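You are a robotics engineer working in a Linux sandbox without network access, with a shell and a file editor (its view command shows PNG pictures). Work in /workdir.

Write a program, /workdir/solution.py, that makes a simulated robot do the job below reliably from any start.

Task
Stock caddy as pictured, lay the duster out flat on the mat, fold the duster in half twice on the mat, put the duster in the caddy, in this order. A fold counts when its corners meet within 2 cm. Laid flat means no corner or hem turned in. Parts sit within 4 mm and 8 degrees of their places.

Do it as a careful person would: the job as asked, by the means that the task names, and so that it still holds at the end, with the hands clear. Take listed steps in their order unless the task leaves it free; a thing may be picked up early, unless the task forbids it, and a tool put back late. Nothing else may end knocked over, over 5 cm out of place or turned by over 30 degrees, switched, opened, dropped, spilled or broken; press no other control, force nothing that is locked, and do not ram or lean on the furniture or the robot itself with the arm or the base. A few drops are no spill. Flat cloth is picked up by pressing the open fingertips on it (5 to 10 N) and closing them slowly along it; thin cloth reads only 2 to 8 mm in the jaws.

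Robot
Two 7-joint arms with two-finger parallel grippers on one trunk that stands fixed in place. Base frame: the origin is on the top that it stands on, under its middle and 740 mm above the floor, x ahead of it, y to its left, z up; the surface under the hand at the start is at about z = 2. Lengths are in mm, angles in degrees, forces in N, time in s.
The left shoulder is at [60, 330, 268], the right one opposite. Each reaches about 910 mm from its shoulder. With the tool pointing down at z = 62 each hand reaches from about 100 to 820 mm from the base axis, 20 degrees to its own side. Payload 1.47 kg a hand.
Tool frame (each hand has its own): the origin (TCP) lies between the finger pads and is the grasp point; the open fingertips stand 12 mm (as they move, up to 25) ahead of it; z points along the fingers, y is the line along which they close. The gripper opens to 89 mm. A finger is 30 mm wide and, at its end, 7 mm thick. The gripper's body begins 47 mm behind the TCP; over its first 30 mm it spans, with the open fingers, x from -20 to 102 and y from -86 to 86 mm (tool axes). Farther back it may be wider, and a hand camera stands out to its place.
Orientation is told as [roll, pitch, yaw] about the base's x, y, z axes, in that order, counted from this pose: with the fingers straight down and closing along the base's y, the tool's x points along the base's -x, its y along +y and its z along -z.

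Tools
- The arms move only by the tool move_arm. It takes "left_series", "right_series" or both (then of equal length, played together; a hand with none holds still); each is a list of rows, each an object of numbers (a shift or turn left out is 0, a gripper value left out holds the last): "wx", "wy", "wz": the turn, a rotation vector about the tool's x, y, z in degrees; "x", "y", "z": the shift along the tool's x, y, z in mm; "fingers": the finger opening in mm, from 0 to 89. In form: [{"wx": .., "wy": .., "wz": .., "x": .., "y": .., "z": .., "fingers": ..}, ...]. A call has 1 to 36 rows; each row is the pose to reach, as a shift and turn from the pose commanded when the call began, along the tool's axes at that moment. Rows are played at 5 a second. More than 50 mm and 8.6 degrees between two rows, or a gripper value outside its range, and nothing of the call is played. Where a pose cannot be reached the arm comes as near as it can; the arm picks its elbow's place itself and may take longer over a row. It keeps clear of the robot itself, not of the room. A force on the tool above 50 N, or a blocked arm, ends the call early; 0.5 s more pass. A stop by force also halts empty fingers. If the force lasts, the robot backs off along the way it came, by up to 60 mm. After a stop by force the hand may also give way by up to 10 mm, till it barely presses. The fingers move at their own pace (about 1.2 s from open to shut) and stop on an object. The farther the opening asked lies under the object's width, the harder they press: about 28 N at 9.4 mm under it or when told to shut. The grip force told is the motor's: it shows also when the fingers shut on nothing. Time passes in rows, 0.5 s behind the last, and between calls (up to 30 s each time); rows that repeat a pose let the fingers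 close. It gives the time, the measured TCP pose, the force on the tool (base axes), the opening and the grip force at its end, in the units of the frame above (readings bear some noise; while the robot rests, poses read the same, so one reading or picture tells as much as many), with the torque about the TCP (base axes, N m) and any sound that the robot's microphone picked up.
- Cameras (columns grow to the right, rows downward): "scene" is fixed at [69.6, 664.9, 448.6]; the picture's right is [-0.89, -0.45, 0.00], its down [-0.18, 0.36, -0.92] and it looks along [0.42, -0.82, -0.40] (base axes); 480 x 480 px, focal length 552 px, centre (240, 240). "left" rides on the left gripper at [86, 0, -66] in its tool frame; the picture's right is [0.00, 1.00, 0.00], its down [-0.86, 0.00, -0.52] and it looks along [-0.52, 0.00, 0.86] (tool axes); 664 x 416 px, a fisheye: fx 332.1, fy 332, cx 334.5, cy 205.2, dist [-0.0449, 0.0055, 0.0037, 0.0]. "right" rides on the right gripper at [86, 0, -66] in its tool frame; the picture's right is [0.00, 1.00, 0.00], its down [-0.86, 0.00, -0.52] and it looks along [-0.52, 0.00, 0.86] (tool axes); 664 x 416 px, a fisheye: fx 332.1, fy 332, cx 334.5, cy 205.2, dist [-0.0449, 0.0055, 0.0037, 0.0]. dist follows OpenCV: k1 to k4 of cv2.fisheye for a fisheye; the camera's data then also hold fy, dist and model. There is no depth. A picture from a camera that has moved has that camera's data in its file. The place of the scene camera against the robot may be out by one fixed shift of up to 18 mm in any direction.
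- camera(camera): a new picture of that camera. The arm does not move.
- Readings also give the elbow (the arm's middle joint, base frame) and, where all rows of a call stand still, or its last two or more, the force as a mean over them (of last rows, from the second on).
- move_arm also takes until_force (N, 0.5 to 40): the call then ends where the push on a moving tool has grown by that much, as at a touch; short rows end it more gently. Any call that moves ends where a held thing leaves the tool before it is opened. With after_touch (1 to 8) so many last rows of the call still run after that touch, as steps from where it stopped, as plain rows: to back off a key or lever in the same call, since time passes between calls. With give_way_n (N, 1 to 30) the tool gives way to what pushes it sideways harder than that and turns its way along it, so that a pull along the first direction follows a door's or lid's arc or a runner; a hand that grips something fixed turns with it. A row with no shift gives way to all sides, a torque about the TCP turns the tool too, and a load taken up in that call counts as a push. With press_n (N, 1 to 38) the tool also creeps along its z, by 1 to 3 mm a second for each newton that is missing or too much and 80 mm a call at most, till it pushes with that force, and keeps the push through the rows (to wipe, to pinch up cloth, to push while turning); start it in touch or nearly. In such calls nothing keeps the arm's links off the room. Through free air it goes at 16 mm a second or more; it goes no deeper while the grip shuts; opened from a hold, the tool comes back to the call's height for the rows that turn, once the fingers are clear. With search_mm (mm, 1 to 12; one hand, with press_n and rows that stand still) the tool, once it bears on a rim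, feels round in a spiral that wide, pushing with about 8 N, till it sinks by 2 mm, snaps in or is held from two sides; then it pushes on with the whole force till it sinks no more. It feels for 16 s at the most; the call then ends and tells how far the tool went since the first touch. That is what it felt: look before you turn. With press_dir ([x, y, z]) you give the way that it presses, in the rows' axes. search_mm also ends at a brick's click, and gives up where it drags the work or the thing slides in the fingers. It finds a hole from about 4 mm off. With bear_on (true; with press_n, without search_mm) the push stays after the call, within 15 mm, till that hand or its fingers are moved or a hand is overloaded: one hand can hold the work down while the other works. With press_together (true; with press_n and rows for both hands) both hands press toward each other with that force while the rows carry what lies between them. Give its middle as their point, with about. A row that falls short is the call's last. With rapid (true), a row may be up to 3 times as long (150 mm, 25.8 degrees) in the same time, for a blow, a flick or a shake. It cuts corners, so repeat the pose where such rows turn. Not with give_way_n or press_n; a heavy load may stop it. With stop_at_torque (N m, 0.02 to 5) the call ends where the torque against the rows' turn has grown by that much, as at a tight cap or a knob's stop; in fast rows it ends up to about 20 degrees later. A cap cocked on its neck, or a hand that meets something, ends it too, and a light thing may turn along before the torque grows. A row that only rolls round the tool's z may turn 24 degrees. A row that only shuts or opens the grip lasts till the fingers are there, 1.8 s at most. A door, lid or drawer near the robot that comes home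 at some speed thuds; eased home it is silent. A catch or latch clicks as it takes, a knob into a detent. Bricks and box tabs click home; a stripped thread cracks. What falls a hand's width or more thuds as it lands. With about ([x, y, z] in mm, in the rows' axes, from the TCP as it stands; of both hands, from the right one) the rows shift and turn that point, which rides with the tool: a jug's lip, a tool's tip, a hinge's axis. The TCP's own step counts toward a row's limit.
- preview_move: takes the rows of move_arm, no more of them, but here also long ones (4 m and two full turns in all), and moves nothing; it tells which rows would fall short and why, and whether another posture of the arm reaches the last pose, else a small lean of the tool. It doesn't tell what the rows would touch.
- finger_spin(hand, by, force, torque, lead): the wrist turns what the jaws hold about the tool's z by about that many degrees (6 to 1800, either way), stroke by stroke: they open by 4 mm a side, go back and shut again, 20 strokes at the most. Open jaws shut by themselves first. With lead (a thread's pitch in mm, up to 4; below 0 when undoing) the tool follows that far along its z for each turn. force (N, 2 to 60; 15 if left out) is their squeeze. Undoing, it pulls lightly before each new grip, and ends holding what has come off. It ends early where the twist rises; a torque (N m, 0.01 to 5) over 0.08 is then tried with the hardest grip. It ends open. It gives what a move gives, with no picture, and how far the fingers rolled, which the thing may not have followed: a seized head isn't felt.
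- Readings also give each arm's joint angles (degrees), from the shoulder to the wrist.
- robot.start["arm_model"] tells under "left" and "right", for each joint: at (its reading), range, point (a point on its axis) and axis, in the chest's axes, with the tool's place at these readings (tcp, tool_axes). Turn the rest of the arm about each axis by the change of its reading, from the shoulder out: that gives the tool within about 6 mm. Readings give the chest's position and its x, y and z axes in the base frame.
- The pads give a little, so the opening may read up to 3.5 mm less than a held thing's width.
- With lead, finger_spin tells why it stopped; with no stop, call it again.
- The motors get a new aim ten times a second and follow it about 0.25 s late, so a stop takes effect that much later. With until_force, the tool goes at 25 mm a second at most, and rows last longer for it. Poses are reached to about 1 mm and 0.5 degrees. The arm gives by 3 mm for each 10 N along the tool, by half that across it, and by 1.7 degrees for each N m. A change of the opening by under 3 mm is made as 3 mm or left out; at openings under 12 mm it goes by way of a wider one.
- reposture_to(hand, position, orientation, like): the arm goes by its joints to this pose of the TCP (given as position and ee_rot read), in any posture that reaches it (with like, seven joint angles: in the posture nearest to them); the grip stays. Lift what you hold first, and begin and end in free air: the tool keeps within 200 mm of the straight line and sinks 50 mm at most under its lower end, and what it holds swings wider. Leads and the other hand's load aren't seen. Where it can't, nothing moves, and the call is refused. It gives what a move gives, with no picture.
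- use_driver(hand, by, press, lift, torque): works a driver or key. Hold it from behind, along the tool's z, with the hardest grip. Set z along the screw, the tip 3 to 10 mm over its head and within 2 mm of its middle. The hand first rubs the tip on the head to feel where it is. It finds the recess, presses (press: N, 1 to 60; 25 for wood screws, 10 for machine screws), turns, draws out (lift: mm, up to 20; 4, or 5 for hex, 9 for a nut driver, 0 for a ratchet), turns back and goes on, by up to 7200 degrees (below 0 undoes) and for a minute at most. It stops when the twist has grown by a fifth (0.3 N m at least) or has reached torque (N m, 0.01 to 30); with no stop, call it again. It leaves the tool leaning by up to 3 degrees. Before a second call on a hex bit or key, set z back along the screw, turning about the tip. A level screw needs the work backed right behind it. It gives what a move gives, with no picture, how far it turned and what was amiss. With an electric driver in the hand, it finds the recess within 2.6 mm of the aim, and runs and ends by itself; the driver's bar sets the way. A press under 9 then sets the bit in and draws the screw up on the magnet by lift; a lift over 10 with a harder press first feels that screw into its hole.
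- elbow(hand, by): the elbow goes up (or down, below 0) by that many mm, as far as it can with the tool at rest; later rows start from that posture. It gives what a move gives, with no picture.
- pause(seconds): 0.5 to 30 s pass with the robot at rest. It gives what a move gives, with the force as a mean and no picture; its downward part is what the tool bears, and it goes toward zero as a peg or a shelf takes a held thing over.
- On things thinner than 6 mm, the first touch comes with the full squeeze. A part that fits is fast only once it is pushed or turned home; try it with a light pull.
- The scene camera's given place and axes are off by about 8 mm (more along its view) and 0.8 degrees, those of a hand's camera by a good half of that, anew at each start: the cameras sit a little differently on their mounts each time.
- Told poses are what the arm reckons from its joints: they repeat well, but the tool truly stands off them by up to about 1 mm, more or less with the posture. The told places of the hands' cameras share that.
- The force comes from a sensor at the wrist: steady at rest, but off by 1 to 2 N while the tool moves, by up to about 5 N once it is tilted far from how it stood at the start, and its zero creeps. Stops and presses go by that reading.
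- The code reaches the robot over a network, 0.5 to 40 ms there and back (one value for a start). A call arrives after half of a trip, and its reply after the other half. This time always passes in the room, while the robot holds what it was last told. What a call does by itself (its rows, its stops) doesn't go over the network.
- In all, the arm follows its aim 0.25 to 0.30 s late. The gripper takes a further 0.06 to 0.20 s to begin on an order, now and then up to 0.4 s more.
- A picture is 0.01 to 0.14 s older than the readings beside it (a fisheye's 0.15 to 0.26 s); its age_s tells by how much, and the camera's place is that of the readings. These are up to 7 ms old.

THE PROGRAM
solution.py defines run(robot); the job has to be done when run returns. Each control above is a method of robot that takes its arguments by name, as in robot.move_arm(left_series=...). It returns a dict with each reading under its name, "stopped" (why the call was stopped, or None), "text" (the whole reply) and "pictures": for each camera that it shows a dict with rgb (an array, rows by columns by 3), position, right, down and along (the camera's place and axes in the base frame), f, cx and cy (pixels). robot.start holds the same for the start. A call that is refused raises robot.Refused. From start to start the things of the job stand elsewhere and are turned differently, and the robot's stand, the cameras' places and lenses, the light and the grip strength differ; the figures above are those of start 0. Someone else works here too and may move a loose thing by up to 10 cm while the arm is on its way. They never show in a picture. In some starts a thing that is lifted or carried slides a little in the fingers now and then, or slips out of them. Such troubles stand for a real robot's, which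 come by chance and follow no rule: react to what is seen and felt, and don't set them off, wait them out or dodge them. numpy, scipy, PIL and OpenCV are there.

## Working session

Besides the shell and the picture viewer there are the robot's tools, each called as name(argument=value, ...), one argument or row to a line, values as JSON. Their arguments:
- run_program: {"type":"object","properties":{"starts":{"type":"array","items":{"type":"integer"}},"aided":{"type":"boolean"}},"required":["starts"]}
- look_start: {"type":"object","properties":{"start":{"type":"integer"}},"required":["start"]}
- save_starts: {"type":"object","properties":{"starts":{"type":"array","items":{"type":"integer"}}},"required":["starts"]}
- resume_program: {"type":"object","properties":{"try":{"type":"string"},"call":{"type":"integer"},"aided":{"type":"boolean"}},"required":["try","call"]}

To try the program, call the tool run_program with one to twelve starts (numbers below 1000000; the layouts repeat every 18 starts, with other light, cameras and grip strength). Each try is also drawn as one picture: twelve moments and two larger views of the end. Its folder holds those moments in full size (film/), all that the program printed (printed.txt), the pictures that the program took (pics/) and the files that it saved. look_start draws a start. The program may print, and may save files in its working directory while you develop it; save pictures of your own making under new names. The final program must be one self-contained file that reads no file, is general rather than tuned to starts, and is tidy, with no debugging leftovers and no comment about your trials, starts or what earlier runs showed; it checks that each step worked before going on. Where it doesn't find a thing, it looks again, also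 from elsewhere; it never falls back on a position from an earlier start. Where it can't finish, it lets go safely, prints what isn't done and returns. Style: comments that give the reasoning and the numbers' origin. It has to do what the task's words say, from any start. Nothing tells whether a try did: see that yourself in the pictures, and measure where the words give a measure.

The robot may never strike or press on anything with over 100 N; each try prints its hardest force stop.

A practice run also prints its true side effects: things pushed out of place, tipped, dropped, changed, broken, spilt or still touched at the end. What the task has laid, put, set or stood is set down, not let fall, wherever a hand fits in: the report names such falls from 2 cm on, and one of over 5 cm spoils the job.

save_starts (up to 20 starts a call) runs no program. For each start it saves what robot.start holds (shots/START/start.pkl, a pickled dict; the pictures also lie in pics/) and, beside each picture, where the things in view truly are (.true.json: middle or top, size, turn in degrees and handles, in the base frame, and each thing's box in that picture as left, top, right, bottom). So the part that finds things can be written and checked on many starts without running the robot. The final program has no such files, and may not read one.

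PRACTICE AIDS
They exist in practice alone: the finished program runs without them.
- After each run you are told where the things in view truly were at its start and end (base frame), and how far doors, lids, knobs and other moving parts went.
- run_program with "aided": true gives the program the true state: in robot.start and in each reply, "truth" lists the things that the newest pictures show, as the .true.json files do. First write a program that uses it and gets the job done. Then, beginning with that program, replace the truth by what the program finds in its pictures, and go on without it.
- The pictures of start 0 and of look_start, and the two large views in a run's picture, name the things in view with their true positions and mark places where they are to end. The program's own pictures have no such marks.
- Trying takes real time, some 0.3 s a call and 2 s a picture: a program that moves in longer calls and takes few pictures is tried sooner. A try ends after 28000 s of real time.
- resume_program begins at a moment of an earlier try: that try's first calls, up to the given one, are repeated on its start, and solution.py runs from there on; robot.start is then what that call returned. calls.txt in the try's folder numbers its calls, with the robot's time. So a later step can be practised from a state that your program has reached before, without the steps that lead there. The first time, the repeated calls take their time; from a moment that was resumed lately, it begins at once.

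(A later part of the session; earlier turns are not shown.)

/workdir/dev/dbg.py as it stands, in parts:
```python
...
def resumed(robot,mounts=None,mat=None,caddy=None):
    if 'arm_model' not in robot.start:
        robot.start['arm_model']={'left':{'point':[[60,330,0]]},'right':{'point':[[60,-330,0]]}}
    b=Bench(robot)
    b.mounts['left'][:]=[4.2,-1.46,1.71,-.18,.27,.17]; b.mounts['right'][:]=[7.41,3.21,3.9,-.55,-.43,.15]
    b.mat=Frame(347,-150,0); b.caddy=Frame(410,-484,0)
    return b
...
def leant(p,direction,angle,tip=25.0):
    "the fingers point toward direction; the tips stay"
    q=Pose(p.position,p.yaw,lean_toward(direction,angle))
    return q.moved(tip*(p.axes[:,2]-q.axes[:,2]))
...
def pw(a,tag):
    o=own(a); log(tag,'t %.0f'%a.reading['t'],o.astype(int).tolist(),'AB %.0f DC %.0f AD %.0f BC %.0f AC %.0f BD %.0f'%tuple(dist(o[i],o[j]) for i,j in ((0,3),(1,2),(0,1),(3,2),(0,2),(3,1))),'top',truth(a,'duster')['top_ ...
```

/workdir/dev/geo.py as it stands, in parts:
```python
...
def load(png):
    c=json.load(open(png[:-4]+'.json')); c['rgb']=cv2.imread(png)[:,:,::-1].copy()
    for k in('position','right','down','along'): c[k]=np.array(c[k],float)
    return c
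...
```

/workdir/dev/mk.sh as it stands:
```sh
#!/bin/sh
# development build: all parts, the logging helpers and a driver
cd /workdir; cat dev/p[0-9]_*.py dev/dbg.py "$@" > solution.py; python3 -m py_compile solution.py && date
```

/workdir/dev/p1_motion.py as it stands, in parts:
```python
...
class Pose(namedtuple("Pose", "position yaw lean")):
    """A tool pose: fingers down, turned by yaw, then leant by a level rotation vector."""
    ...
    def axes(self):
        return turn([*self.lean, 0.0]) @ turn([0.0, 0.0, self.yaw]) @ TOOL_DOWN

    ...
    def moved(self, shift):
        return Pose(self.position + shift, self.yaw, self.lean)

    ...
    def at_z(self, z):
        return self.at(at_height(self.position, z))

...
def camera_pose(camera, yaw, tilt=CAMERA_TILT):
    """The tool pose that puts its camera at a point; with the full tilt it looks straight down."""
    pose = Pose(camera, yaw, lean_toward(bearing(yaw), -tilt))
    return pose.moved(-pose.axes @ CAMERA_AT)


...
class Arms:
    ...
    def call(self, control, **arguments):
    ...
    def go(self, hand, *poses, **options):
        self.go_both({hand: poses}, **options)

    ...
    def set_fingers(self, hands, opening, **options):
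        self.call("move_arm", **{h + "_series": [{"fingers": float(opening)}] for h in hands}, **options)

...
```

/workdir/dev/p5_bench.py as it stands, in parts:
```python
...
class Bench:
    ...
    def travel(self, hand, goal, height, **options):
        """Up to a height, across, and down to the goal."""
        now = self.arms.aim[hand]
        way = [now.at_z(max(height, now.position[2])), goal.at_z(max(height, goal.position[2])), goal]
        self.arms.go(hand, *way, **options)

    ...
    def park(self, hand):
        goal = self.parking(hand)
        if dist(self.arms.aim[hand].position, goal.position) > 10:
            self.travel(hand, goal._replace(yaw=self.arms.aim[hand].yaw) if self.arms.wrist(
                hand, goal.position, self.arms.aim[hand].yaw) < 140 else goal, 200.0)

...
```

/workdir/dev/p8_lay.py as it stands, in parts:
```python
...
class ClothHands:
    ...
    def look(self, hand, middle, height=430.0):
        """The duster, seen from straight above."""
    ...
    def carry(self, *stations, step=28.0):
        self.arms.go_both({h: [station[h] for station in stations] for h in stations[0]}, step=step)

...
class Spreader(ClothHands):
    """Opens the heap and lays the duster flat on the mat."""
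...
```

View /workdir/v/b.png

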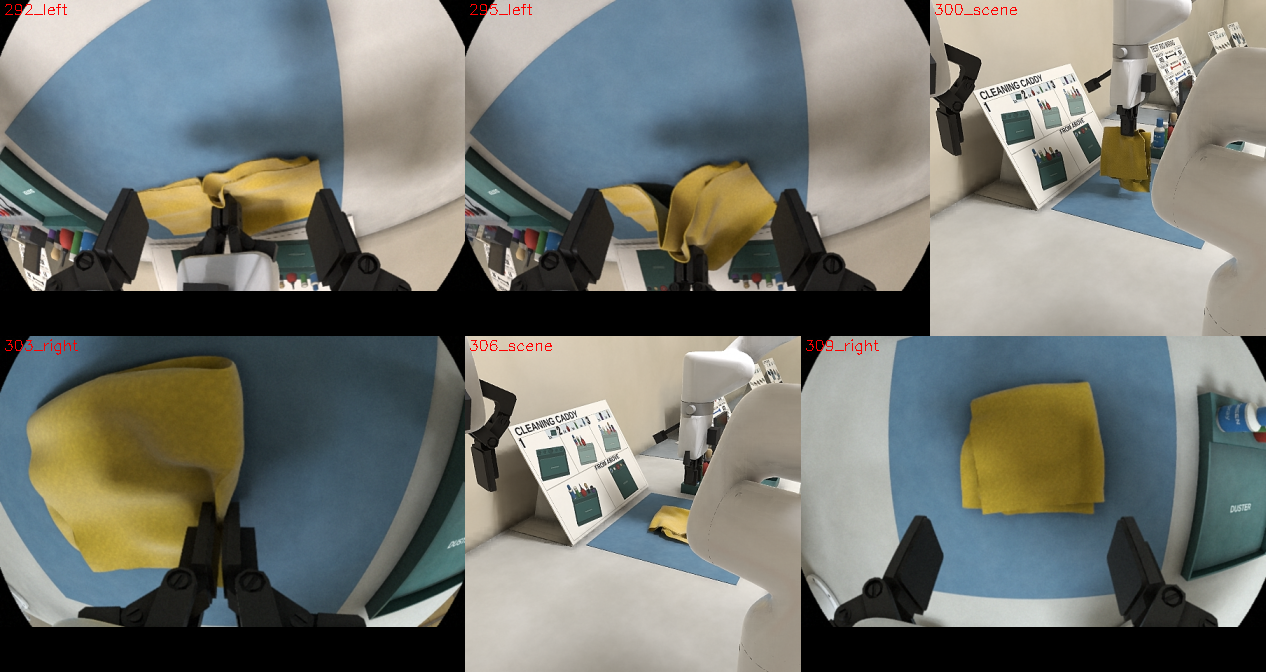

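```bash
cd /workdir; ls shots/9 shots/9/pics; cat dev/lib.py dev/t5.py; grep -l "left the tool" runs/*/log.txt; python3 - <<'EOF'
import json,glob
for s in range(18):
    seen={}
    for f in glob.glob(f'/workdir/shots/{s}/pics/*.true.json'):
        d=json.load(open(f))
        d=d if isinstance(d,list) else d.get('things',d)
        for t in d: seen[t['name']]=t
    d=seen.get('duster')
    print(s, d and (d['centre'],[[int(v) for v in c] for c in d['own_corners']],d['lies_open'],d['top_z']))
EOF
```

```text
shots/9:
pics
start.pkl

shots/9/pics:
000_left.json
000_left.png
000_left.true.json
000_right.json
000_right.png
000_right.true.json
000_scene.json
000_scene.png
000_scene.true.json
import glob,json,sys,os
_d=os.path.dirname(os.path.abspath(__file__))
for _f in sorted(glob.glob(_d+'/p[0-9]_*.py')): exec(compile(open(_f).read(),_f,'exec'))
def loadpic(png):
    c=json.load(open(png[:-4]+'.json')); c['rgb']=cv2.imread(png)[:,:,::-1].copy()
    for k in('position','right','down','along'): c[k]=np.array(c[k],float)
    return c
def u8(im): return (np.clip(im,0,1)*255).astype(np.uint8)
def save(name,ims,nc=2):
    H=max(i.shape[0] for i in ims); W=max(i.shape[1] for i in ims)
    M=np.zeros((H*-(-len(ims)//nc),W*nc,3),np.uint8)
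    for k,i in enumerate(ims): M[k//nc*H:k//nc*H+i.shape[0],k%nc*W:k%nc*W+i.shape[1]]=i
    cv2.imwrite(name,M[:,:,::-1])
np.set_printoptions(precision=2,suppress=True,linewidth=200)
def log(*a): print(*a)
MOUNTS={'left':np.array([4.2,-1.46,1.71,-.18,.27,.17]),'right':np.array([7.41,3.21,3.9,-.55,-.43,.15])}
def topdown(png,c,half=220,cell=0.8,z=3,mount=None):
    v=View(loadpic(png),MOUNTS['left' if 'left' in png else 'right'] if mount is None else mount)
    g=Grid(np.array(c[:2])-half,np.array(c[:2])+half,cell)
    return u8(g.draw(v,v.rgb,z)).copy(),g,v
import sys; sys.path.insert(0,'dev')
from lib import *
def draw(png,half=230,own=None,mount=None):
    v=View(loadpic(png),MOUNTS['left' if 'left' in png else 'right'] if mount is None else mount)
    m=find_duster(v); s=Sheet(v,m)
    g=Grid(m-half,m+half,1.0)
    im=u8(g.draw(v,v.rgb,3)).copy()
    rel=u8(np.repeat(s.grid.read(s.relief,g.points)[...,None],3,2)*25)
    P=lambda p:tuple(int(x) for x in g.cells(p)[::-1])
    for p in s.outline[::3]: rel[P(p)[::-1]]=(255,255,0) if max(P(p))<2*half else 0
    for c in s.corners:
        cv2.circle(im,P(c.point),4,(255,0,0),1); cv2.putText(im,'%d %.1f'%(c.angle,c.flaw),P(c.point+[0,6]),0,.45,(0,0,0),1)
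    cv2.putText(im,png[5:].replace('/pics','')[:-4]+' %.2f %s'%(s.area/SIDE**2,s.whole),(3,14),0,.45,(0,0,0),1)
    return im,rel,s,P
if __name__=='__main__':
    ims=[]
    for f in sys.argv[1:]: ims+=draw(f)[:2]
    save('v/b.png',ims,min(4,len(ims)))
runs/032_start0/log.txt
0 ([184.0, 205.0, 17.0], [[280, 258, 1], [250, 203, 29], [96, 129, 1], [108, 250, 17]], 0.25, 50.0)
1 ([224.0, 112.0, 17.0], [[336, 105, 1], [279, 57, 5], [128, 122, 2], [194, 207, 10]], 0.27, 52.0)
2 ([209.0, 108.0, 17.0], [[311, 153, 11], [273, 82, 23], [110, 74, 1], [196, 190, 1]], 0.25, 58.0)
3 ([155.0, 106.0, 19.0], [[242, 178, 14], [228, 104, 1], [74, 55, 1], [88, 169, 1]], 0.25, 59.0)
4 ([248.0, 19.0, 16.0], [[351, 48, 1], [299, -10, 20], [159, -67, 1], [164, 65, 16]], 0.26, 50.0)
5 ([162.0, 76.0, 20.0], [[237, 144, 1], [235, 60, 25], [74, 38, 2], [86, 127, 4]], 0.24, 53.0)
6 ([216.0, 86.0, 15.0], [[316, 124, 1], [269, 53, 9], [122, 28, 1], [140, 141, 4]], 0.25, 51.0)
7 ([253.0, 138.0, 20.0], [[342, 182, 5], [339, 108, 11], [184, 137, 2], [229, 216, 1]], 0.23, 63.0)
8 ([148.0, 68.0, 19.0], [[236, 132, 19], [211, 48, 18], [78, 25, 1], [62, 120, 6]], 0.23, 69.0)
9 ([98.0, 125.0, 17.0], [[162, 186, 1], [172, 107, 19], [18, 69, 2], [10, 177, 1]], 0.25, 57.0)
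10 ([242.0, 170.0, 16.0], [[346, 208, 1], [307, 142, 22], [138, 115, 1], [195, 248, 1]], 0.26, 50.0)
11 ([212.0, 166.0, 19.0], [[318, 201, 17], [274, 137, 19], [102, 106, 1], [194, 235, 1]], 0.24, 64.0)
12 ([218.0, 18.0, 17.0], [[323, 52, 10], [284, -11, 20], [124, -20, 1], [199, 70, 8]], 0.23, 51.0)
13 ([220.0, 88.0, 18.0], [[310, 153, 20], [288, 84, 19], [145, 25, 1], [180, 157, 1]], 0.23, 61.0)
14 ([201.0, 198.0, 15.0], [[306, 178, 1], [238, 148, 25], [93, 191, 2], [187, 294, 1]], 0.27, 44.0)
15 ([176.0, 164.0, 15.0], [[274, 212, 1], [240, 146, 28], [85, 114, 2], [93, 213, 1]], 0.26, 44.0)
16 ([184.0, 88.0, 15.0], [[291, 99, 1], [264, 54, 23], [69, 6, 1], [170, 180, 1]], 0.27, 45.0)
17 ([263.0, 156.0, 18.0], [[371, 174, 1], [344, 119, 21], [165, 137, 1], [208, 237, 1]], 0.25, 50.0)
```

```bash
cd /workdir; grep -h -E "touch|searched|shut|caddy|over " runs/008_start0/log.txt runs/008_start4/log.txt | cut -c1-170 | sed 's/q \[.*\]//' | head -70; cat runs/008_start0/printed.txt | head; python3 -c "
import pickle; d=pickle.load(open('shots/0/start.pkl','rb')); print(d.keys())"
```

```text
[  50] hover screen spray left 240 room 68 Sighting(foot=array([447.13, 266.9 ,   0.  ]), axis=array([0., 0., 1.]), score=0.5581836700439453) [449.0, 274.0, 58.0]
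[  55] hover screen spray left 240 room 60 None [449.0, 274.0, 58.0]
[  72] hover screen spray left 240 room 65 Sighting(foot=array([447.02, 266.85,   0.  ]), axis=array([0., 0., 1.]), score=0.5822742581367493) [449.0, 274.0, 58.0]
[  77] hover screen spray left 240 room 54 Sighting(foot=array([447.19, 266.68,   0.  ]), axis=array([0., 0., 1.]), score=0.4244484603404999) [449.0, 274.0, 58.0]
[  82] shut t=50.2 left [447.1, 266.2, 75.1] [0.1, -0.2, -120.1] F [-0.3, -0.1, -0.1] open 31.5 27.9  
[ 102] hover screen spray right -240 room 45 Sighting(foot=array([400.35, -34.95,   2.  ]), axis=array([0., 0., 1.]), score=0.7631646990776062) [401.0, -36.0, 60.0]
[ 108] hover screen spray right -240 room 39 Sighting(foot=array([400.35, -35.39,   2.  ]), axis=array([0., 0., 1.]), score=0.7612422704696655) [401.0, -36.0, 60.0]
[ 112] shut t=74.0 right [399.7, -35.2, 77.6] [0.0, -0.1, 120.1] F [0.2, 0.3, 0.7] open 31.9 28.0  
[ 121] caddy [0.32 0.87 0.  ] 95 0.10564312905599185
[ 123] over [ 413.6 -384.5   79.6] t=80.2 right [413.5, -384.0, 115.9] [0.0, 0.1, 90.3] F [0.3, -0.1, -0.4] open 31.9 27.9  
[ 126] touch t=81.7 right [413.8, -384.2, 103.4] [0.0, 0.1, 90.3] F [0.2, -0.1, -0.6] open 31.9 27.5  stopped in row 5 (right hand): the f
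[ 155] ["right joints allow a turn about the tool's z of: [100.0, -250.0]", 'the right tool went since the first touch: [-8.3, -5.9, -0.4]']
[ 155] searched t=100.0 right [405.7, -390.2, 79.5] [-1.0, 0.3, 92.9] F [4.9, -1.2, 5.6] open 31.9 27.8  
[ 167] hover swab tube left 240 room 33 Sighting(foot=array([623.97, 175.37,   0.  ]), axis=array([0., 0., 1.]), score=0.835564374923706) [626.0, 182.0, 45.0]
[ 171] shut t=113.4 left [624.2, 175.4, 72.6] [0.0, 0.2, -120.0] F [0.1, 0.2, 0.2] open 24.4 27.2  
[ 194] hover swab tube right -240 room 46 Sighting(foot=array([398.81, -37.41,   2.  ]), axis=array([0., 0., 1.]), score=0.7985419631004333) [400.0, -37.0, 47.0]
[ 199] shut t=136.7 right [398.1, -36.5, 74.6] [0.1, -0.2, 119.9] F [0.0, 0.0, 0.2] open 24.4 27.8  
[ 209] caddy [-5.69 -6.41  0.  ] 87 0.17195825769288178
[ 211] over [ 408.  -434.9   76.1] t=143.1 right [408.4, -435.1, 113.0] [-0.1, -0.1, 90.3] F [-0.1, 0.2, 0.3] open 24.4 27.8  
[ 216] touch t=145.5 right [408.2, -434.9, 76.8] [0.1, -0.2, 90.3] F [-0.7, 0.0, 1.1] open 24.4 27.7  stopped in row 9 (right hand): the fo
[ 225] hover air blower right -260 room 19 Sighting(foot=array([497.83, 130.64,   0.  ]), axis=array([0., 0., 1.]), score=0.8497728109359741) [498.0, 130.0, 54.0]
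[ 229] hover air blower right -260 room 26 Sighting(foot=array([497.89, 130.14,   0.  ]), axis=array([0., 0., 1.]), score=0.8505743741989136) [498.0, 130.0, 54.0]
[ 235] shut t=160.3 right [497.7, 131.3, 59.9] [0.3, 0.0, 100.0] F [-2.0, -1.3, 8.9] open 36.8 16.3  
[ 246] caddy [ 0.51 -0.36  0.  ] 99 0.19530554063614308
[ 248] over [ 408.6 -484.3   59.7] t=168.1 right [409.2, -484.7, 94.8] [0.0, 0.0, 90.3] F [0.2, 0.0, 0.0] open 36.3 15.3  
[ 252] touch t=170.3 right [409.1, -484.0, 65.2] [0.0, 0.0, 90.2] F [-0.3, 0.7, 1.0] open 36.3 15.3  stopped in row 9 (right hand): the forc
[ 286] ["right joints allow a turn about the tool's z of: [110.0, -230.0]", 'the right tool went since the first touch: [-2.3, -2.4, 0.4]']
[ 286] searched t=187.4 right [407.0, -486.4, 65.5] [-1.1, 0.3, 92.9] F [5.1, 1.5, 5.5] open 36.3 15.9  
[ 297] hover keyboard brush right -240 room 34 Sighting(foot=array([424.89,  58.7 ,   0.  ]), axis=array([0., 0., 1.]), score=0.8069853782653809) [426.0, 58.0, 48.0]
[ 302] shut t=200.4 right [425.3, 59.4, 58.6] [-0.2, -0.1, 120.2] F [0.4, 0.0, 0.1] open 22.1 27.9  
[ 312] caddy [ 0.54 -2.99  0.  ] 72 0.12365573517854374
[ 314] over [ 409.2 -534.7   61.4] t=207.8 right [409.3, -534.7, 97.5] [-0.3, -0.1, 90.2] F [0.0, 0.2, -0.2] open 22.1 28.3  
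[ 318] touch t=210.2 right [409.8, -534.5, 62.8] [-0.2, -0.2, 90.2] F [-0.1, 0.4, 1.0] open 22.1 27.5  stopped in row 9 (right hand): the for
[ 329] hover putty pot right -240 room 105 Sighting(foot=array([401.27, 115.88,   0.  ]), axis=array([0., 0., 1.]), score=0.8142848014831543) [402.0, 115.0, 30.0]
[ 333] shut t=222.3 right [401.5, 115.6, 54.8] [-0.1, 0.2, 119.8] F [0.6, -0.2, 1.0] open 28.3 27.5  
[ 345] caddy [ 0.05 -0.27  0.  ] 36 0.07920890352783355
[ 347] over [ 409.3 -575.5   59.9] t=230.4 right [410.3, -575.5, 94.4] [0.0, 0.1, 90.3] F [0.1, -0.1, -0.3] open 28.3 27.3  
[ 351] touch t=232.8 right [409.8, -575.2, 58.8] [0.1, 0.0, 90.2] F [-0.7, 0.5, 1.3] open 28.3 27.7  stopped in row 9 (right hand): the force
[  42] hover screen spray left 250 room 24 Sighting(foot=array([641.11, 155.48,   0.  ]), axis=array([0., 0., 1.]), score=0.6555446982383728) [639.0, 163.0, 58.0]
[  47] hover screen spray left 250 room 27 Sighting(foot=array([641.5 , 156.05,   0.  ]), axis=array([0., 0., 1.]), score=0.6263448596000671) [639.0, 163.0, 58.0]
[  51] shut t=32.5 left [641.3, 156.2, 75.2] [-0.2, -0.1, -110.0] F [-0.3, 0.0, 0.2] open 31.6 27.7  
[  73] hover screen spray right -240 room 75 Sighting(foot=array([ 398.9 , -136.66,    2.  ]), axis=array([0., 0., 1.]), score=0.7408365607261658) [400.0, -137.0, 60.0]
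[  77] shut t=53.3 right [398.2, -136.7, 76.8] [0.2, 0.0, 120.2] F [-0.2, 0.1, 0.1] open 31.6 27.4  
[  85] caddy [0.47 0.51 0.  ] 97 0.10667978536115677
[  87] over [ 414.1 -484.7   79.6] t=59.4 right [414.6, -484.4, 115.9] [-0.1, 0.2, 90.1] F [0.1, 0.2, -0.6] open 31.6 27.7  
[  89] touch t=60.9 right [414.8, -483.8, 103.1] [-0.1, 0.2, 90.1] F [0.0, 0.3, -0.9] open 31.6 28.0  stopped in row 4 (right hand): the 
[ 120] ["right joints allow a turn about the tool's z of: [110.0, -230.0]", 'the right tool went since the first touch: [-6.7, -7.8, 0.1]']
[ 120] searched t=79.4 right [408.6, -491.8, 79.5] [-1.2, 0.3, 93.1] F [6.2, 0.9, 3.9] open 31.6 27.8  
[ 131] hover swab tube right -240 room 67 Sighting(foot=array([411.42, 262.86,   0.  ]), axis=array([0., 0., 1.]), score=0.8454725742340088) [412.0, 263.0, 45.0]
[ 142] hover swab tube left 240 room 94 Sighting(foot=array([413.73, 256.19,   0.  ]), axis=array([0., 0., 1.]), score=0.8542224168777466) [412.0, 263.0, 45.0]
[ 153] hover swab tube right -240 room 59 Sighting(foot=array([411.54, 263.03,   0.  ]), axis=array([0., 0., 1.]), score=0.8706464767456055) [412.0, 263.0, 45.0]
[ 162] hover swab tube left 240 room 94 Sighting(foot=array([413.73, 256.17,   0.  ]), axis=array([0., 0., 1.]), score=0.855434775352478) [412.0, 263.0, 45.0]
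[ 172] hover swab tube right -240 room 59 Sighting(foot=array([411.84, 263.06,   0.  ]), axis=array([0., 0., 1.]), score=0.8650361895561218) [412.0, 263.0, 45.0]
[ 181] hover swab tube left 240 room 94 Sighting(foot=array([413.62, 256.1 ,   0.  ]), axis=array([0., 0., 1.]), score=0.8332124352455139) [412.0, 263.0, 45.0]
dict_keys(['stopped', 'text', 't', 'left_position', 'left_ee_rot', 'left_force', 'left_ft_torque', 'left_opening', 'left_finger_force', 'left_joint angles', 'left_elbow', 'right_position', 'right_ee_rot', 'right_force', 'right_ft_torque', 'right_opening', 'right_finger_force', 'right_joint angles', 'right_elbow', 'chest position', 'chest axes', 'pictures', 'arm_model'])
```

```bash
cd /workdir; head -12 runs/008_start0/log.txt | cut -c1-260; head -5 runs/008_start4/log.txt | cut -c1-260; diff <(sed -n '/def survey/,/return left/p' runs/008_start0/solution.py) <(sed -n '/def survey/,/return left/p' dev/p5_bench.py); diff <(sed -n '/^def calibrate/,/return mat/p' runs/008_start0/solution.py) <(sed -n '/^def calibrate/,/return mat/p' dev/p3_fix.py); ls runs/008_start0/pics | head -30; cat dev/t7.py | head -40
```

```text
[  39] t 19.2 {'left': array([ 5.46,  4.79, -0.43,  0.11,  0.31, -0.29]), 'right': array([ 6.86,  2.75,  3.86, -0.66, -0.29,  0.11])} Frame(x=346.6916174948037, y=-153.0754757798719, angle=0.0253072077202851) Frame(x=413.4232063472384, y=-475.3485507820451, an
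[  40] screen spray [-5.4  0.2] 0.57
[  40] swab tube [ 0.1 -3.1] 0.88
[  40] air blower [ 1.7 -3.8] 0.85
[  40] keyboard brush [ 0.7 -4.2] 0.86
[  40] putty pot [ 0.4 -4.4] 0.66
[  50] hover screen spray left 240 room 68 Sighting(foot=array([447.13, 266.9 ,   0.  ]), axis=array([0., 0., 1.]), score=0.5581836700439453) [449.0, 274.0, 58.0]
[  55] hover screen spray left 240 room 60 None [449.0, 274.0, 58.0]
[  72] hover screen spray left 240 room 65 Sighting(foot=array([447.02, 266.85,   0.  ]), axis=array([0., 0., 1.]), score=0.5822742581367493) [449.0, 274.0, 58.0]
[  77] hover screen spray left 240 room 54 Sighting(foot=array([447.19, 266.68,   0.  ]), axis=array([0., 0., 1.]), score=0.4244484603404999) [449.0, 274.0, 58.0]
[  80] down t=48.9 left [447.2, 266.2, 75.2] [0.1, -0.1, -120.1] F [-0.2, 0.3, -0.4] open 50.0 0.1 q [-45, 1, 54, 144, -2, 34, 70] 
[  82] shut t=50.2 left [447.1, 266.2, 75.1] [0.1, -0.2, -120.1] F [-0.3, -0.1, -0.1] open 31.5 27.9 q [-45, 1, 54, 144, -2, 34, 70] 
[  31] t 16.9 {'left': array([ 5.67,  9.37,  2.04,  0.32, -0.54, -0.4 ]), 'right': array([-3.01,  2.22, -2.1 , -0.64,  0.39, -0.36])} Frame(x=347.33866695417413, y=-251.9282805618505, angle=-0.09070107359970009) Frame(x=413.7391282476757, y=-575.1791908102688,
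[  33] screen spray [ 5.2 -0.3] 0.61
[  33] swab tube [-4.8  3.4] 0.87
[  33] air blower [ 5.3 -2.4] 0.84
[  33] keyboard brush [2.7 3. ] 0.8
6c6
<         for place, yaw in (((380, -380, 480), -90), ((420, -250, 520), -120), ((380, -480, 520), -60)):
---
>         for place, yaw in (((380, -310, 520), -90), ((380, -400, 500), -100), ((420, -220, 520), -120)):
23c23
<         calibrate(self.mounts["left"], self.mat, left)
---
>         calibrate(self.mounts["left"], self.mat, left, self.caddy)
1c1
< def calibrate(mount, mat, mat_views, caddy=None, caddy_views=()):
---
> def calibrate(mount, mat, mat_views, caddy, caddy_views=()):
5c5
<     Without a caddy the mat is taken as known.
---
>     The last parameter is how far blur and shade move the mat's rim outward.
8d7
<     things = [mat, caddy] if caddy else []
10,11c9,10
<         rims = [mat_rim(view, things[0] if things else mat, reach + 2) for view in mat_views]
<         holes = [hole_rims(view, things[1], reach) for view in caddy_views]
---
>         rims = [mat_rim(view, mat, reach + 2) for view in mat_views]
>         holes = [hole_rims(view, caddy, reach) for view in caddy_views]
16,18c15,17
<             seen = [0.5 * off_mat_rim(v, r, Frame(*p[6:9]) if things else mat) for v, r in zip(mat_views, rims)]
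<             seen += [off_hole_rims(v, r, Frame(*p[9:])) for v, r in zip(caddy_views, holes)]
<             return np.concatenate([p[:6] / spread, softened(np.concatenate(seen), 0.3)])
---
>             seen = [0.5 * (off_mat_rim(v, r, Frame(*p[6:9])) - p[12]) for v, r in zip(mat_views, rims)]
>             seen += [off_hole_rims(v, r, Frame(*p[9:12])) for v, r in zip(caddy_views, holes)]
>             return np.concatenate([p[:6] / spread, [p[12] / 0.3], softened(np.concatenate(seen), 0.3)])
20c19
<         fit = least_squares(errors, np.concatenate([mount, *things]))
---
>         fit = least_squares(errors, [*mount, *mat, *caddy, 0.0])
22c21,22
<         things = [Frame(*p) for p in fit.x[6:].reshape(-1, 3)]
---
>         mat, caddy = Frame(*fit.x[6:9]), Frame(*fit.x[9:12])
>     log('calib',fit.x,len(fit.fun),np.median(np.abs(fit.fun)))  #DBG
24,462c24,25
<         mount[:] = 0
<         raise Trouble("the camera's views don't agree")
<     return things
< 
< 
< # ---------------------------------------------------------------------------------------------
< # Finding the five items
< # ---------------------------------------------------------------------------------------------
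< 
< # Ranges of hue, saturation and value after white balance. The lower bounds of saturation lie
< # about halfway between a colour and what it is seen against, so that patches keep their size.
< COLOURS = {
<     "blue": ((198, 226), (0.49, 1.0), (0.2, 9.0)),
<     "green": ((85, 150), (0.2, 1.0), (0.15, 9.0)),
<     "red": ((345, 375), (0.42, 1.0), (0.15, 9.0)),
<     "tan": ((27, 47), (0.24, 0.52), (0.35, 9.0)),
<     "purple": ((242, 295), (0.22, 1.0), (0.15, 9.0)),
<     "black": ((0, 360), (0.0, 0.3), (0.0, 0.33)),
< }
< 
< # Each item is a solid of revolution: its parts from the foot up as (colour, outline), an outline
< # being (height, radius) pairs measured in side views. The first coloured part is looked for first.
< # The fingertips go down to `grip`: above the caddy's top when the item is home, and under 70 mm
< # below the item's top, where the gripper's body begins.
< Item = namedtuple("Item", "name hole width height grip parts")
< ITEMS = (  # in the leaflet's order; being tallest first, none stands in the way of the gripper's body
<     Item("screen spray", 0, 32.0, 116.0, 52.0, (
<         (None, ((0, 16), (27, 16))), ("blue", ((27, 16), (74, 16))),
<         (None, ((74, 16), (79, 16), (90, 9))), ("blue", ((90, 10), (116, 10))))),
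<     Item("swab tube", 1, 25.0, 90.0, 48.0, (
<         ("green", ((0, 12), (76, 12))), (None, ((76, 12.5), (90, 12.5))))),
<     Item("air blower", 2, 42.0, 108.0, 33.0, (
<         ("red", ((0, 15), (5, 19), (13, 21), (38, 21), (52, 17), (65, 8))),
<         ("black", ((65, 6.5), (73, 6.5))), ("black", ((73, 3.6), (108, 2))))),
<     Item("keyboard brush", 3, 22.0, 96.0, 33.0, (
<         ("black", ((0, 11), (56, 11))), (None, ((56, 10.5), (68, 9.5))),
<         ("tan", ((68, 9), (86, 12), (96, 8))))),
<     Item("putty pot", 4, 28.0, 60.0, 32.0, (
<         ("purple", ((0, 14), (47, 14))), ("black", ((47, 14.5), (60, 14.5))))),
< )
< 
< Sighting = namedtuple("Sighting", "foot axis score")
< 
< 
< class ItemFit:
<     """Compares an item's model, drawn as a view would show it, with the view's colours."""
< 
<     ZOOM = 3  # the model is drawn finer than the picture, to be placed within a pixel
< 
<     def __init__(self, view, item):
<         self.view, self.item = view, item
<         self.colours = sorted({colour for colour, _ in item.parts if colour})
<         self.masks = [cv2.GaussianBlur(view.colour(*COLOURS[c]).astype(np.float32), (0, 0), 0.7)
<                       for c in self.colours]
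< 
<     def outlines(self, foot, axis):
<         """The parts' colours and outlines in the picture, the farthest part first."""
<         across = unit(np.cross(axis, UP if abs(axis[2]) < 0.7 else [1.0, 0.0, 0.0]))
<         ring = np.array([bearing(a) for a in range(0, 360, 15)]) @ [across, np.cross(axis, across)]
<         eye = (self.view.position - foot) @ axis
<         parts = sorted(self.item.parts, key=lambda part: -abs(np.mean(part[1], 0)[0] - eye))
<         return [(colour, self.view.project(np.vstack([foot + z * axis + r * ring for z, r in outline])))
<                 for colour, outline in parts]
< 
<     def window(self, foot, axis, margin):
<         """Cut out the picture round a pose of the model; false if little of it is in view."""
<         pixels = np.vstack([outline for _, outline in self.outlines(foot, axis)])
<         margin = margin * self.view.data["f"] / dist(self.view.position, foot)
<         self.low = np.maximum(pixels.min(0) - margin, 0).astype(int)
<         high = np.minimum(pixels.max(0) + margin, self.view.val.shape[::-1]).astype(int)
<         if (high - self.low).min() < 4:
<             return False
<         cut = np.s_[self.low[1]:high[1], self.low[0]:high[0]]
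<         self.known, *self.seen = (cv2.resize(image[cut].astype(np.float32), None, fx=self.ZOOM, fy=self.ZOOM)
<                                   for image in (self.view.usable, *self.masks))
<         return self.view.sees(foot + np.linspace(0, self.item.height, 8)[:, None] * axis).mean() > 0.6
< 
<     def score(self, foot, axis):
<         """The overlap of model and picture, as intersection over union, averaged over the colours."""
<         drawn = np.zeros(self.known.shape, np.uint8)
<         for colour, outline in self.outlines(foot, axis):
<             corners = cv2.convexHull((((outline - self.low + 0.5) * self.ZOOM - 0.5) * 16).astype(np.int32))
<             cv2.fillConvexPoly(drawn, corners, self.colours.index(colour) + 1 if colour else 0, shift=4)
<         overlaps = []
<         for k, seen in enumerate(self.seen):
<             model = drawn == k + 1
<             both = seen[model].sum()
<             overlaps.append(both / (self.known[model].sum() + seen.sum() - both + 1.0))
<         return float(np.mean(overlaps))
< 
<     def refine(self, pose_of, start, steps):
<         """The best pose near `start`; pose_of turns the parameters into foot and axis."""
<         best, steps = np.array(start, float), np.array(steps, float)
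<         for margin, scale in ((14.0, 1.0), (5.0, 0.25)):
<             if not self.window(*pose_of(best), margin):
<                 return Sighting(*pose_of(best), 0.0)
<             simplex = best + np.vstack([np.zeros(len(best)), np.diag(steps * scale)])
<             fit = minimize(lambda p: -self.score(*pose_of(p)), best, method="Nelder-Mead",
<                            options={"initial_simplex": simplex, "xatol": 0.4 * scale, "fatol": 1.0, "maxfev": 70})
<             best = fit.x
<         return Sighting(*pose_of(best), -fit.fun)
< 
<     def key_patches(self):
<         """The patches of the item's telling colour: their pixels, and the height of such a part."""
<         colour = next(colour for colour, _ in self.item.parts if colour not in (None, "black"))
<         heights = [z for c, outline in self.item.parts if c == colour for z, _ in outline]
<         mask = cv2.dilate((self.masks[self.colours.index(colour)] > 0.5).astype(np.uint8), np.ones((3, 3)))
<         for patch in patches(mask, 40)[:8]:
<             yield np.argwhere(patch)[:, ::-1], np.mean(heights)
< 
< 
< def find_standing(view, item, allowed, floor=lambda xy: 0.0):
<     """Where the item stands in this view, among the places that `allowed` accepts; or None."""
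<     fit = ItemFit(view, item)
<     guesses = []
<     for pixels, height in fit.key_patches():
<         for z in (height - 25, height, height + 25):
<             foot = at_height(view.on_level(pixels.mean(0), z), 0.0)
<             if allowed(foot) and fit.window(foot, UP, 14.0):
<                 guesses.append((fit.score(foot, UP), foot))
<     guesses.sort(key=lambda guess: -guess[0])
<     found = [fit.refine(lambda p, z=floor(foot): (at_height(p, z), UP), foot[:2], (6, 6))
<              for score, foot in guesses[:3] if score > 0.1]
<     return max(found, key=lambda s: s.score, default=None)
< 
< 
< # ---------------------------------------------------------------------------------------------
< # The workbench: looking round, and keeping clear of what stands there
< # ---------------------------------------------------------------------------------------------
< 
< # The leaflet stands behind the mat and the wall behind that; figures in the mat's frame, measured
< # in pictures. The leaflet's width allows for its standing 60 mm to either side.
< LEAFLET_FOOT, LEAFLET_LEAN, LEAFLET_TOP = 192.0, 0.5, 270.0
< LEAFLET_SIDES = (-275.0, 220.0)
< WALL = 390.0
< MAST_RADIUS, ARM_RADIUS = 85.0, 100.0  # with the distance that the robot keeps from itself
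< NEAREST, FARTHEST = 185.0, 700.0       # the reach from an arm's base with the fingers down
< TRAVEL_Z = 300.0                       # a TCP this high has the whole hand above the leaflet
< 
< 
< def hand_points(pose, opening):
<     """Points on the outside of a hand: fingers, linkage, body, camera and wrist."""
<     tip, half = tip_reach(opening), opening / 2
<     slabs = [((-15, 0, 15), half, tip), ((-15, 0, 15), half + 8, tip), ((-15, 0, 15), half + 14, tip - 18),
<              ((-18, 0, 18), half + 28, tip - 38), ((-20, 20), half + 42, -47), ((-42, 42), 55, -77),
<              ((70, 102), 25, -47), ((115,), 25, -90), ((-45, 45), 35, -200)]
<     local = np.array([[x, side * y, z] for xs, y, z in slabs for x in xs for side in (-1, 1)])
<     return pose.position + local @ pose.axes.T
< 
< 
< class Bench:
<     """What the robot knows of its workbench, and its means of looking at it."""
< 
<     def __init__(self, robot):
<         self.arms = Arms(robot)
<         self.mounts = {h: np.zeros(6) for h in HANDS}
<         self.mat = self.caddy = None
< 
<     def look(self, *hands):
<         """New views. A picture is up to 0.26 s older than its pose, so the arms come to rest first."""
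<         self.arms.call("pause", seconds=0.5)
<         views = [View(self.arms.robot.camera(camera=h)["pictures"][h], self.mounts[h], self.arms.opening(h))
<                  for h in hands]
<         return views[0] if len(views) == 1 else views
< 
<     def room(self, hand, points):
<         """How far points are from the wall, the leaflet, the mast and the arms' columns."""
<         x, y = self.mat.local(points).T
<         z = points[:, 2]
<         leaflet = np.max([0.9 * (LEAFLET_FOOT + LEAFLET_LEAN * z - x), z - LEAFLET_TOP,
<                           LEAFLET_SIDES[0] - y, y - LEAFLET_SIDES[1]], axis=0)
<         columns = [np.linalg.norm(points[:, :2] - base, axis=1) - ARM_RADIUS for base in self.arms.base.values()]
<         return float(np.min([WALL - x, leaflet, np.linalg.norm(points[:, :2], axis=1) - MAST_RADIUS, *columns]))
< 
<     def travel(self, hand, goal, height, **options):
<         """Up to a height, across, and down to the goal."""
<         now = self.arms.aim[hand]
<         way = [now.at_z(max(height, now.position[2])), goal.at_z(max(height, goal.position[2])), goal]
<         self.arms.go(hand, *way, **options)
< 
<     def parking(self, hand):
<         """A pose out of the other hand's way."""
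<         side = 1 if hand == "left" else -1
<         return Pose([340.0, 440.0 * side, TRAVEL_Z + 30], 150.0 * side)
< 
<     def park(self, hand):
<         goal = self.parking(hand)
<         if dist(self.arms.aim[hand].position, goal.position) > 10:
<             self.travel(hand, goal._replace(yaw=self.arms.aim[hand].yaw) if self.arms.wrist(
<                 hand, goal.position, self.arms.aim[hand].yaw) < 140 else goal, 200.0)
< 
<     def survey(self):
<         """Find the mat and the caddy and calibrate both cameras; gives the left camera's views."""
<         arms = self.arms
<         arms.go_both({h: [arms.aim[h].at_z(max(arms.aim[h].position[2], TRAVEL_Z + 30))] for h in HANDS}, fingers=OPEN)
<         mat = caddy = None
<         for place, yaw in (((380, -380, 480), -90), ((420, -250, 520), -120), ((380, -480, 520), -60)):
<             arms.go_both({"left": [camera_pose((400, 150, 480), 90)], "right": [camera_pose(place, yaw)]})
<             left, right = ([view] for view in self.look(*HANDS))
<             mat, caddy = mat or find_mat(right[0]), caddy or find_caddy(right[0])
<             if mat and caddy:
<                 break
<         else:
<             raise Trouble("the mat and the caddy were not found")
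<         # Different yaws, heights and tilts separate the mount's six figures from one another.
<         for yaw, tilt, height, aside in ((180, 20, 300, (60, 230)), (270, 8, 360, (20, 330)), (270, 25, 250, (0, 200))):
<             holes = at_height(caddy.world((0, 0)), height - 30)
<             over_holes = camera_pose(holes + at_height(bearing(-yaw) * (tilt - CAMERA_TILT) * 3, 0.0), -yaw, tilt)
<             arms.go_both({"left": [camera_pose(at_height(mat.world(aside), height + 50), yaw, tilt)],
<                           "right": [over_holes]})
<             for views, view in zip((left, right), self.look(*HANDS)):
<                 views.append(view)
<         self.mat, self.caddy = calibrate(self.mounts["right"], mat, right, caddy, right[1:])
<         calibrate(self.mounts["left"], self.mat, left)
<         return left
< 
< 
< # ---------------------------------------------------------------------------------------------
< # Stocking the caddy
< # ---------------------------------------------------------------------------------------------
< 
< CARRY_Z = 135.0   # a carried item's foot passes 15 mm over the tallest item in the caddy
< JAW_PLAY = 18.0   # the jaws come down this much wider than the item
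< GOOD_FIT = 0.42   # the overlap from which a sighting counts; true ones reach 0.5 to 0.9
< 
< 
< class Stocker:
<     """Brings each item to its hole. The right hand does it; the left passes on what is too far."""
< 
<     def __init__(self, bench, views):
<         self.bench, self.arms = bench, bench.arms
<         self.filled = set()
<         self.seen = {}
<         self.note(views)
< 
<     def floor(self, point):
<         return MAT_Z if (np.abs(self.bench.mat.local(point)) < MAT_SIZE / 2).all() else 0.0
< 
<     def open_table(self, point):
<         """Whether a loose item can be there: not in the leaflet, which shows look-alikes, nor the caddy."""
<         x, y = self.bench.mat.local(point)
<         in_leaflet = x > LEAFLET_FOOT and LEAFLET_SIDES[0] < y < LEAFLET_SIDES[1] - 40
<         in_caddy = dist(self.bench.caddy.local(point)[:1], 0) < 35 and abs(self.bench.caddy.local(point)[1]) < 115
<         return x < WALL and not in_leaflet and not in_caddy and min(
<             self.arms.radius(h, point) for h in HANDS) < FARTHEST + 100
< 
<     def loose(self):
<         return [item for item in ITEMS if item.hole not in self.filled]
< 
<     def note(self, views):
<         """Take the best sighting of each loose item in these views; gives the items seen."""
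<         fresh = {}
<         for item in self.loose():
<             found = [find_standing(view, item, self.open_table, self.floor) for view in views]
<             best = max((s for s in found if s), key=lambda s: s.score, default=None)
<             if best and best.score > GOOD_FIT:
<                 fresh[item] = best
<         self.seen.update(fresh)
<         return fresh
< 
<     def search(self, item):
<         """Look over the table from several sides until the item shows."""
<         self.seen.pop(item, None)
<         mat = self.bench.mat
<         for hand, aside, yaw in (("right", (60, 60), -270), ("left", (60, 620), 270), ("left", (-20, 380), 20),
<                                  ("left", (220, 400), 180), ("right", (60, -60), -180), ("right", (0, -200), -90)):
<             self.bench.park("left" if hand == "right" else "right")
<             self.bench.travel(hand, camera_pose(at_height(mat.world(aside), 400.0), yaw, 8.0), TRAVEL_Z, fingers=OPEN)
<             if item in self.note([self.bench.look(hand)]):
<                 return
<         raise Trouble(f"the {item.name} was not found")
< 
<     def grasp_pose(self, item, foot, yaw):
<         return Pose(foot + UP * (item.grip + tip_reach(item.width)), yaw)
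< 
<     def clearance(self, hand, item, pose):
<         """The room that the open hand has at a grasp, from the furniture and the other items."""
<         points = hand_points(pose, item.width + JAW_PLAY)
<         room = self.bench.room(hand, points)
<         for other in self.loose():
<             if other != item and other in self.seen:
<                 aside = np.linalg.norm(points[:, :2] - self.seen[other].foot[:2], axis=1) - other.width / 2
<                 room = min(room, np.maximum(aside, points[:, 2] - other.height).min())
<         return room
< 
<     def plan_grasp(self, item, keep=None):
<         """The hand and the pose that take the item with most room; `keep` is a (hand, yaw) to prefer."""
<         foot = self.seen[item].foot
<         options = []
<         for hand in HANDS:
<             radius = self.arms.radius(hand, foot)
<             if not NEAREST < radius < FARTHEST + (15 if hand == "left" else -15):
<                 continue
<             for yaw in [*range(-360, 360, 10), *([keep[1]] if keep else [])]:
<                 wrist = self.arms.wrist(hand, foot, yaw)
<                 if wrist < WRIST_RANGE and abs(yaw - self.arms.mid_yaw(hand, foot)) <= 180:
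<                     pose = self.grasp_pose(item, foot, yaw)
<                     room = self.clearance(hand, item, pose)
<                     # More than 15 mm of room is of no use; then the right hand, which saves passing
<                     # the item on, and a yaw near the one at the caddy decide.
<                     merit = min(room, 15.0) + 8 * (hand == "right") + 5 * ((hand, yaw) == keep)
<                     options.append((merit - abs(abs(yaw) - 240) / 100 - max(wrist - 140, 0) / 5, room, hand, pose))
<         _, room, hand, pose = max(options, key=lambda option: option[0], default=(0, -99, None, None))
<         if room < -3:
<             raise Trouble(f"no hand can get at the {item.name}")
<         return hand, pose
< 
<     def pick(self, item):
<         """Take the item, looking once more from just above it; gives the hand that holds it."""
<         arms, keep = self.arms, None
<         for _ in range(6):
<             if item not in self.seen:
<                 self.search(item)
<             hand, grasp = self.plan_grasp(item, keep)
<             if keep != (hand, grasp.yaw) or dist(grasp.position[:2], arms.aim[hand].position[:2]) > 8:
<                 keep = hand, grasp.yaw
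<                 self.bench.park("left" if hand == "right" else "right")
<                 hover = grasp.at_z(max(i.height for i in self.loose()) + 40)
<                 self.bench.travel(hand, hover, self.transit_height(hand, hover), fingers=OPEN)
<                 if item not in self.note([self.bench.look(hand)]):
<                     del self.seen[item]
<                 log('hover',item.name,hand,round(grasp.yaw),'room %.0f'%self.clearance(hand,item,grasp),self.seen.get(item),(truth(arms,item.name) or {}).get('centre'))  #DBG
<                 continue
<             arms.go(hand, grasp.at_z(arms.aim[hand].position[2]), fingers=item.width + JAW_PLAY)
<             arms.go(hand, grasp, step=20.0)
<             show(arms,hand,'down')  #DBG
<             arms.set_fingers([hand], item.width - 12)
<             show(arms,hand,'shut')  #DBG
<             del self.seen[item]
<             if abs(arms.opening(hand) - item.width) < 8:
<                 return hand
<             arms.set_fingers([hand], item.width + JAW_PLAY)
<             arms.go(hand, grasp.moved(UP * CARRY_Z))
<             keep = None
<         raise Trouble(f"the {item.name} could not be taken")
< 
<     def transit_height(self, hand, goal, least=160.0):
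<         """The lowest height from which the hand's way to a goal passes the leaflet."""
<         now, goal = self.arms.aim[hand], self.arms.unwound(hand, goal)
<         for height in np.arange(least, TRAVEL_Z + 30, 20.0):
<             way = [now.toward(goal, share).at_z(height) for share in np.linspace(0, 1, 15)]
<             room = [self.bench.room(hand, hand_points(pose, OPEN)) for pose in way]
<             if min(room) >= min(20.0, room[0], room[-1]):
<                 return height
<         return TRAVEL_Z + 30
< 
<     def carry(self, hand, item, goal):
<         """Lift the item and bring it over a goal, a grasp pose."""
<         above = goal.at_z(self.grasp_pose(item, UP * CARRY_Z, 0).position[2])
<         self.bench.travel(hand, above, self.transit_height(hand, above, above.position[2]), step=35.0)
<         if abs(self.arms.opening(hand) - item.width) > 9:
<             raise Trouble(f"the {item.name} slipped out")
< 
<     def let_go(self, hand, item):
<         self.arms.set_fingers([hand], item.width + JAW_PLAY)
<         self.arms.go(hand, self.arms.aim[hand].at_z(item.height + 60))
< 
<     def pass_on(self, item):
<         """The left hand stands the item on the mat, where both hands have room."""
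<         foot = at_height(self.bench.mat.world((50, 110)), MAT_Z)
<         yaw = wrap(self.arms.aim["left"].yaw, self.arms.mid_yaw("left", foot))
<         goal = self.grasp_pose(item, foot, np.clip(yaw, -20, 280))
<         if self.bench.room("left", hand_points(goal, OPEN)) < 20:
<             goal = goal._replace(yaw=90.0 if yaw < 180 else 270.0)
<         self.carry("left", item, goal)
<         self.arms.go("left", goal.moved(UP * 15))
<         self.arms.follow({"left": [goal.moved(UP * -8)]}, step=5.0, until_force=3.0)
<         show(self.arms,'left','stood')  #DBG
<         self.let_go("left", item)
<         self.seen[item] = Sighting(foot, UP, 1.0)
< 
<     def check_caddy(self, view):
<         """Correct the caddy's place by the rims of its empty holes; false if they are not there."""
<         caddy = self.bench.caddy
<         for reach in (4.0, 2.0):
<             rims = hole_rims(view, caddy, reach, self.filled)
<             if len(rims[1]) < 14:
<                 return False
<             fit = least_squares(lambda p: softened(off_hole_rims(view, rims, Frame(*p, caddy.angle)), 0.3), caddy[:2])
<             caddy = Frame(*fit.x, caddy.angle)
<         log('caddy',np.array(caddy)-self.bench.caddy,len(rims[1]),np.median(np.abs(fit.fun)))  #DBG
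<         if np.median(np.abs(fit.fun)) > 0.4:
<             return False
<         self.bench.caddy = caddy
<         return True
< 
<     def seat_pose(self, item):
<         """The jaws close across the row of holes, and the camera is on the side of the empty ones."""
<         caddy = self.bench.caddy
<         return self.grasp_pose(item, at_height(hole_places(caddy)[item.hole], CADDY_FLOOR), caddy.angle + 90)
< 
<     def insert(self, item):
<         arms = self.arms
<         self.carry("right", item, self.seat_pose(item))
<         view = self.bench.look("right")
<         self.check_caddy(view)
<         seat = self.seat_pose(item)
<         depth = CADDY_TOP - CADDY_FLOOR
<         arms.go("right", seat.moved(UP * (depth + 10)), step=30.0)
<         show(arms,'right','over %s'%seat.position.round(1))  #DBG
<         arms.follow({"right": [seat.moved(UP * -6)]}, step=5.0, until_force=4.0)
<         show(arms,'right','touch')  #DBG
<         if arms.pose("right").position[2] > seat.position[2] + 3:
<             reply = arms.press(["right"], [{"z": 0.0}] * 3, 8.0, search_mm=4.0)
<             log([l for l in reply['text'].split('\n') if not l.startswith(('left','right_','chest','t:'))])  #DBG
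<             show(arms,'right','searched')  #DBG
<         self.let_go("right", item)
<         log('END',truth(arms,item.name))  #DBG
< 
<     def stock(self):
<         for item in ITEMS:
<             while self.pick(item) == "left":
<                 self.pass_on(item)
<             self.insert(item)
<             self.filled.add(item.hole)
< 
< 
< import json, time, pickle
< T0=time.time()
< def log(*a):
<     with open('log.txt','a') as f: print('[%4.0f]'%(time.time()-T0),*a,file=f)
< def truth(arms,n):
<     r=None
<     for t in arms.reading.get('truth',[]):
<         if t['name']==n: r=t
<     return r
< def show(arms,h,tag=''):
<     L=arms.reading; log(tag,'t=%.1f'%L['t'],h,L[h+'_position'],L[h+'_ee_rot'],'F',L[h+'_force'],'open',L[h+'_opening'],L[h+'_finger_force'],'q',[int(v) for v in L[h+'_joint angles']],arms.stopped or '')
< def dus(arms,tag=''):
<     d=truth(arms,'duster')
<     if d: log(tag,'t=%.0f'%arms.reading['t'],'own',[[int(v) for v in c] for c in d['own_corners']],'open',d['lies_open'],'top',d['top_z'],{k:v for k,v in d.items() if k not in('name','own_corners','corners','lies_open','top_z','box','centre')} or '')
< np.set_printoptions(precision=2,suppress=True,linewidth=250,legacy='1.25')
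< def run(robot):
<     b=Bench(robot)
<     views=b.survey(); log('t',b.arms.reading['t'],b.mounts,b.mat,b.caddy)
<     s=Stocker(b,views)
<     for it,v in s.seen.items(): log(it.name,(v.foot[:2]-truth(b.arms,it.name)['centre'][:2]).round(1),round(v.score,2))
<     s.stock()
<     pickle.dump((b.mounts,tuple(b.mat),tuple(b.caddy)),open('state.pkl','wb'))
---
>         raise Trouble("a camera's views don't agree")
>     return mat, caddy
000_left.json
000_left.png
000_right.json
000_right.png
000_scene.json
000_scene.png
005_left.json
005_left.png
006_right.json
006_right.png
009_left.json
009_left.png
010_right.json
010_right.png
014_left.json
014_left.png
015_right.json
015_right.png
019_left.json
019_left.png
020_right.json
020_right.png
023_left.json
023_left.png
024_right.json
024_right.png
029_left.json
029_left.png
033_left.json
033_left.png
import sys; sys.path.insert(0,'dev')
from lib import *
import pickle
class R: start=pickle.load(open('shots/0/start.pkl','rb'))
b=Bench(R); a=b.arms; b.mat=Frame(347,-150,0); f=Spreader(b)
print(a.spheres('left',a.aim['left'])[0].round(),R.start['left_elbow'])
a.aim['left']=b.parking('left'); a.aim['right']=Pose([410,-576,120],-270)
for c in ((184,205),(98,125),(248,19),(201,198)):
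    p=f.viewpoint('right',at_height(c,350)); print(c,p,f.margin('right',p))
for p in ((280,258),(162,186),(242,178),(346,208)):
    g=Pose([*(np.array(p)-20),28],-330+0); g=a.unwound('right',g); print(p,g.yaw,a.ease('right',g),a.gap(right=g),b.room('right',hand_points(g,26)))
for mx,my in((347,-150),(347,-250),(297,-250),(247,-200)):
  b.mat=Frame(mx,my,0)
  for y,z in((my-140,310),(my+135,28),(my+235,150),(my-90,28)):
    P=f.both((mx+15,y),z,0,232,{'left':45,'right':-225})
    print(mx,my,y,z,'gap',round(a.gap(**P)),[round(a.ease(h,P[h])) for h in HANDS],[round(b.room(h,hand_points(P[h],26))) for h in HANDS])
```

```bash
cd /workdir; tail -12 runs/042_start0/calls.txt | tr '\n' ';'; cat > dev/c21.py <<'EOF'
def run(robot):
    b=resumed(robot); a=b.arms; f=Spreader(b); h='right'
    pw(a,'start')
    b.travel('left',camera_pose((130,-130,110),-20,-22),250); b.look('left')
    P=a.aim[h]
    a.go(h,leant(P.moved([0,-3,-4]),[0,-1],35),step=10); pw(a,'bent'); b.look('left')
    a.set_fingers([h],30); pw(a,'opened')
    a.go(h,a.aim[h].moved(-40*a.aim[h].axes[:,2]),P.at_z(130)); pw(a,'up'); b.look('left')
    a.go(h,P.moved([0,0,0]).at_z(37),fingers=45); pw(a,'down'); b.look('left')
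    a.call('move_arm',right_series=[{'fingers':float(v),'z':0.01*k} for k,v in enumerate([39,33,27,21,15,9,0,0,0])]); pw(a,'shut'); b.look('left')
    f.carry({h:P.moved([0,40,90])},step=15); pw(a,'lift'); b.look('left')
    b.park('left')
    X=270; Y=-483
    f.carry({h:Pose([350,-130,200],-180)},{h:Pose([330,-250,200],-270)},{h:Pose([X,Y+108,200],-180)},step=25) if 0 else None
    f.carry({h:Pose([330,-130,215],-180)},{h:Pose([X-20,Y+110,215],-180)},step=25); pw(a,'over'); a.call('camera',camera='scene')
EOF
sh dev/mk.sh dev/c21.py
```

```text
250 464.1 s move_arm;251 466.1 s move_arm;252 466.1 s camera;253 470.1 s move_arm;254 471.1 s pause;255 471.1 s camera;256 472.4 s move_arm;257 473.7 s move_arm;258 473.8 s camera;259 476.6 s move_arm;260 477.6 s pause;261 477.6 s camera;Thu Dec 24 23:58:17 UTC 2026
```

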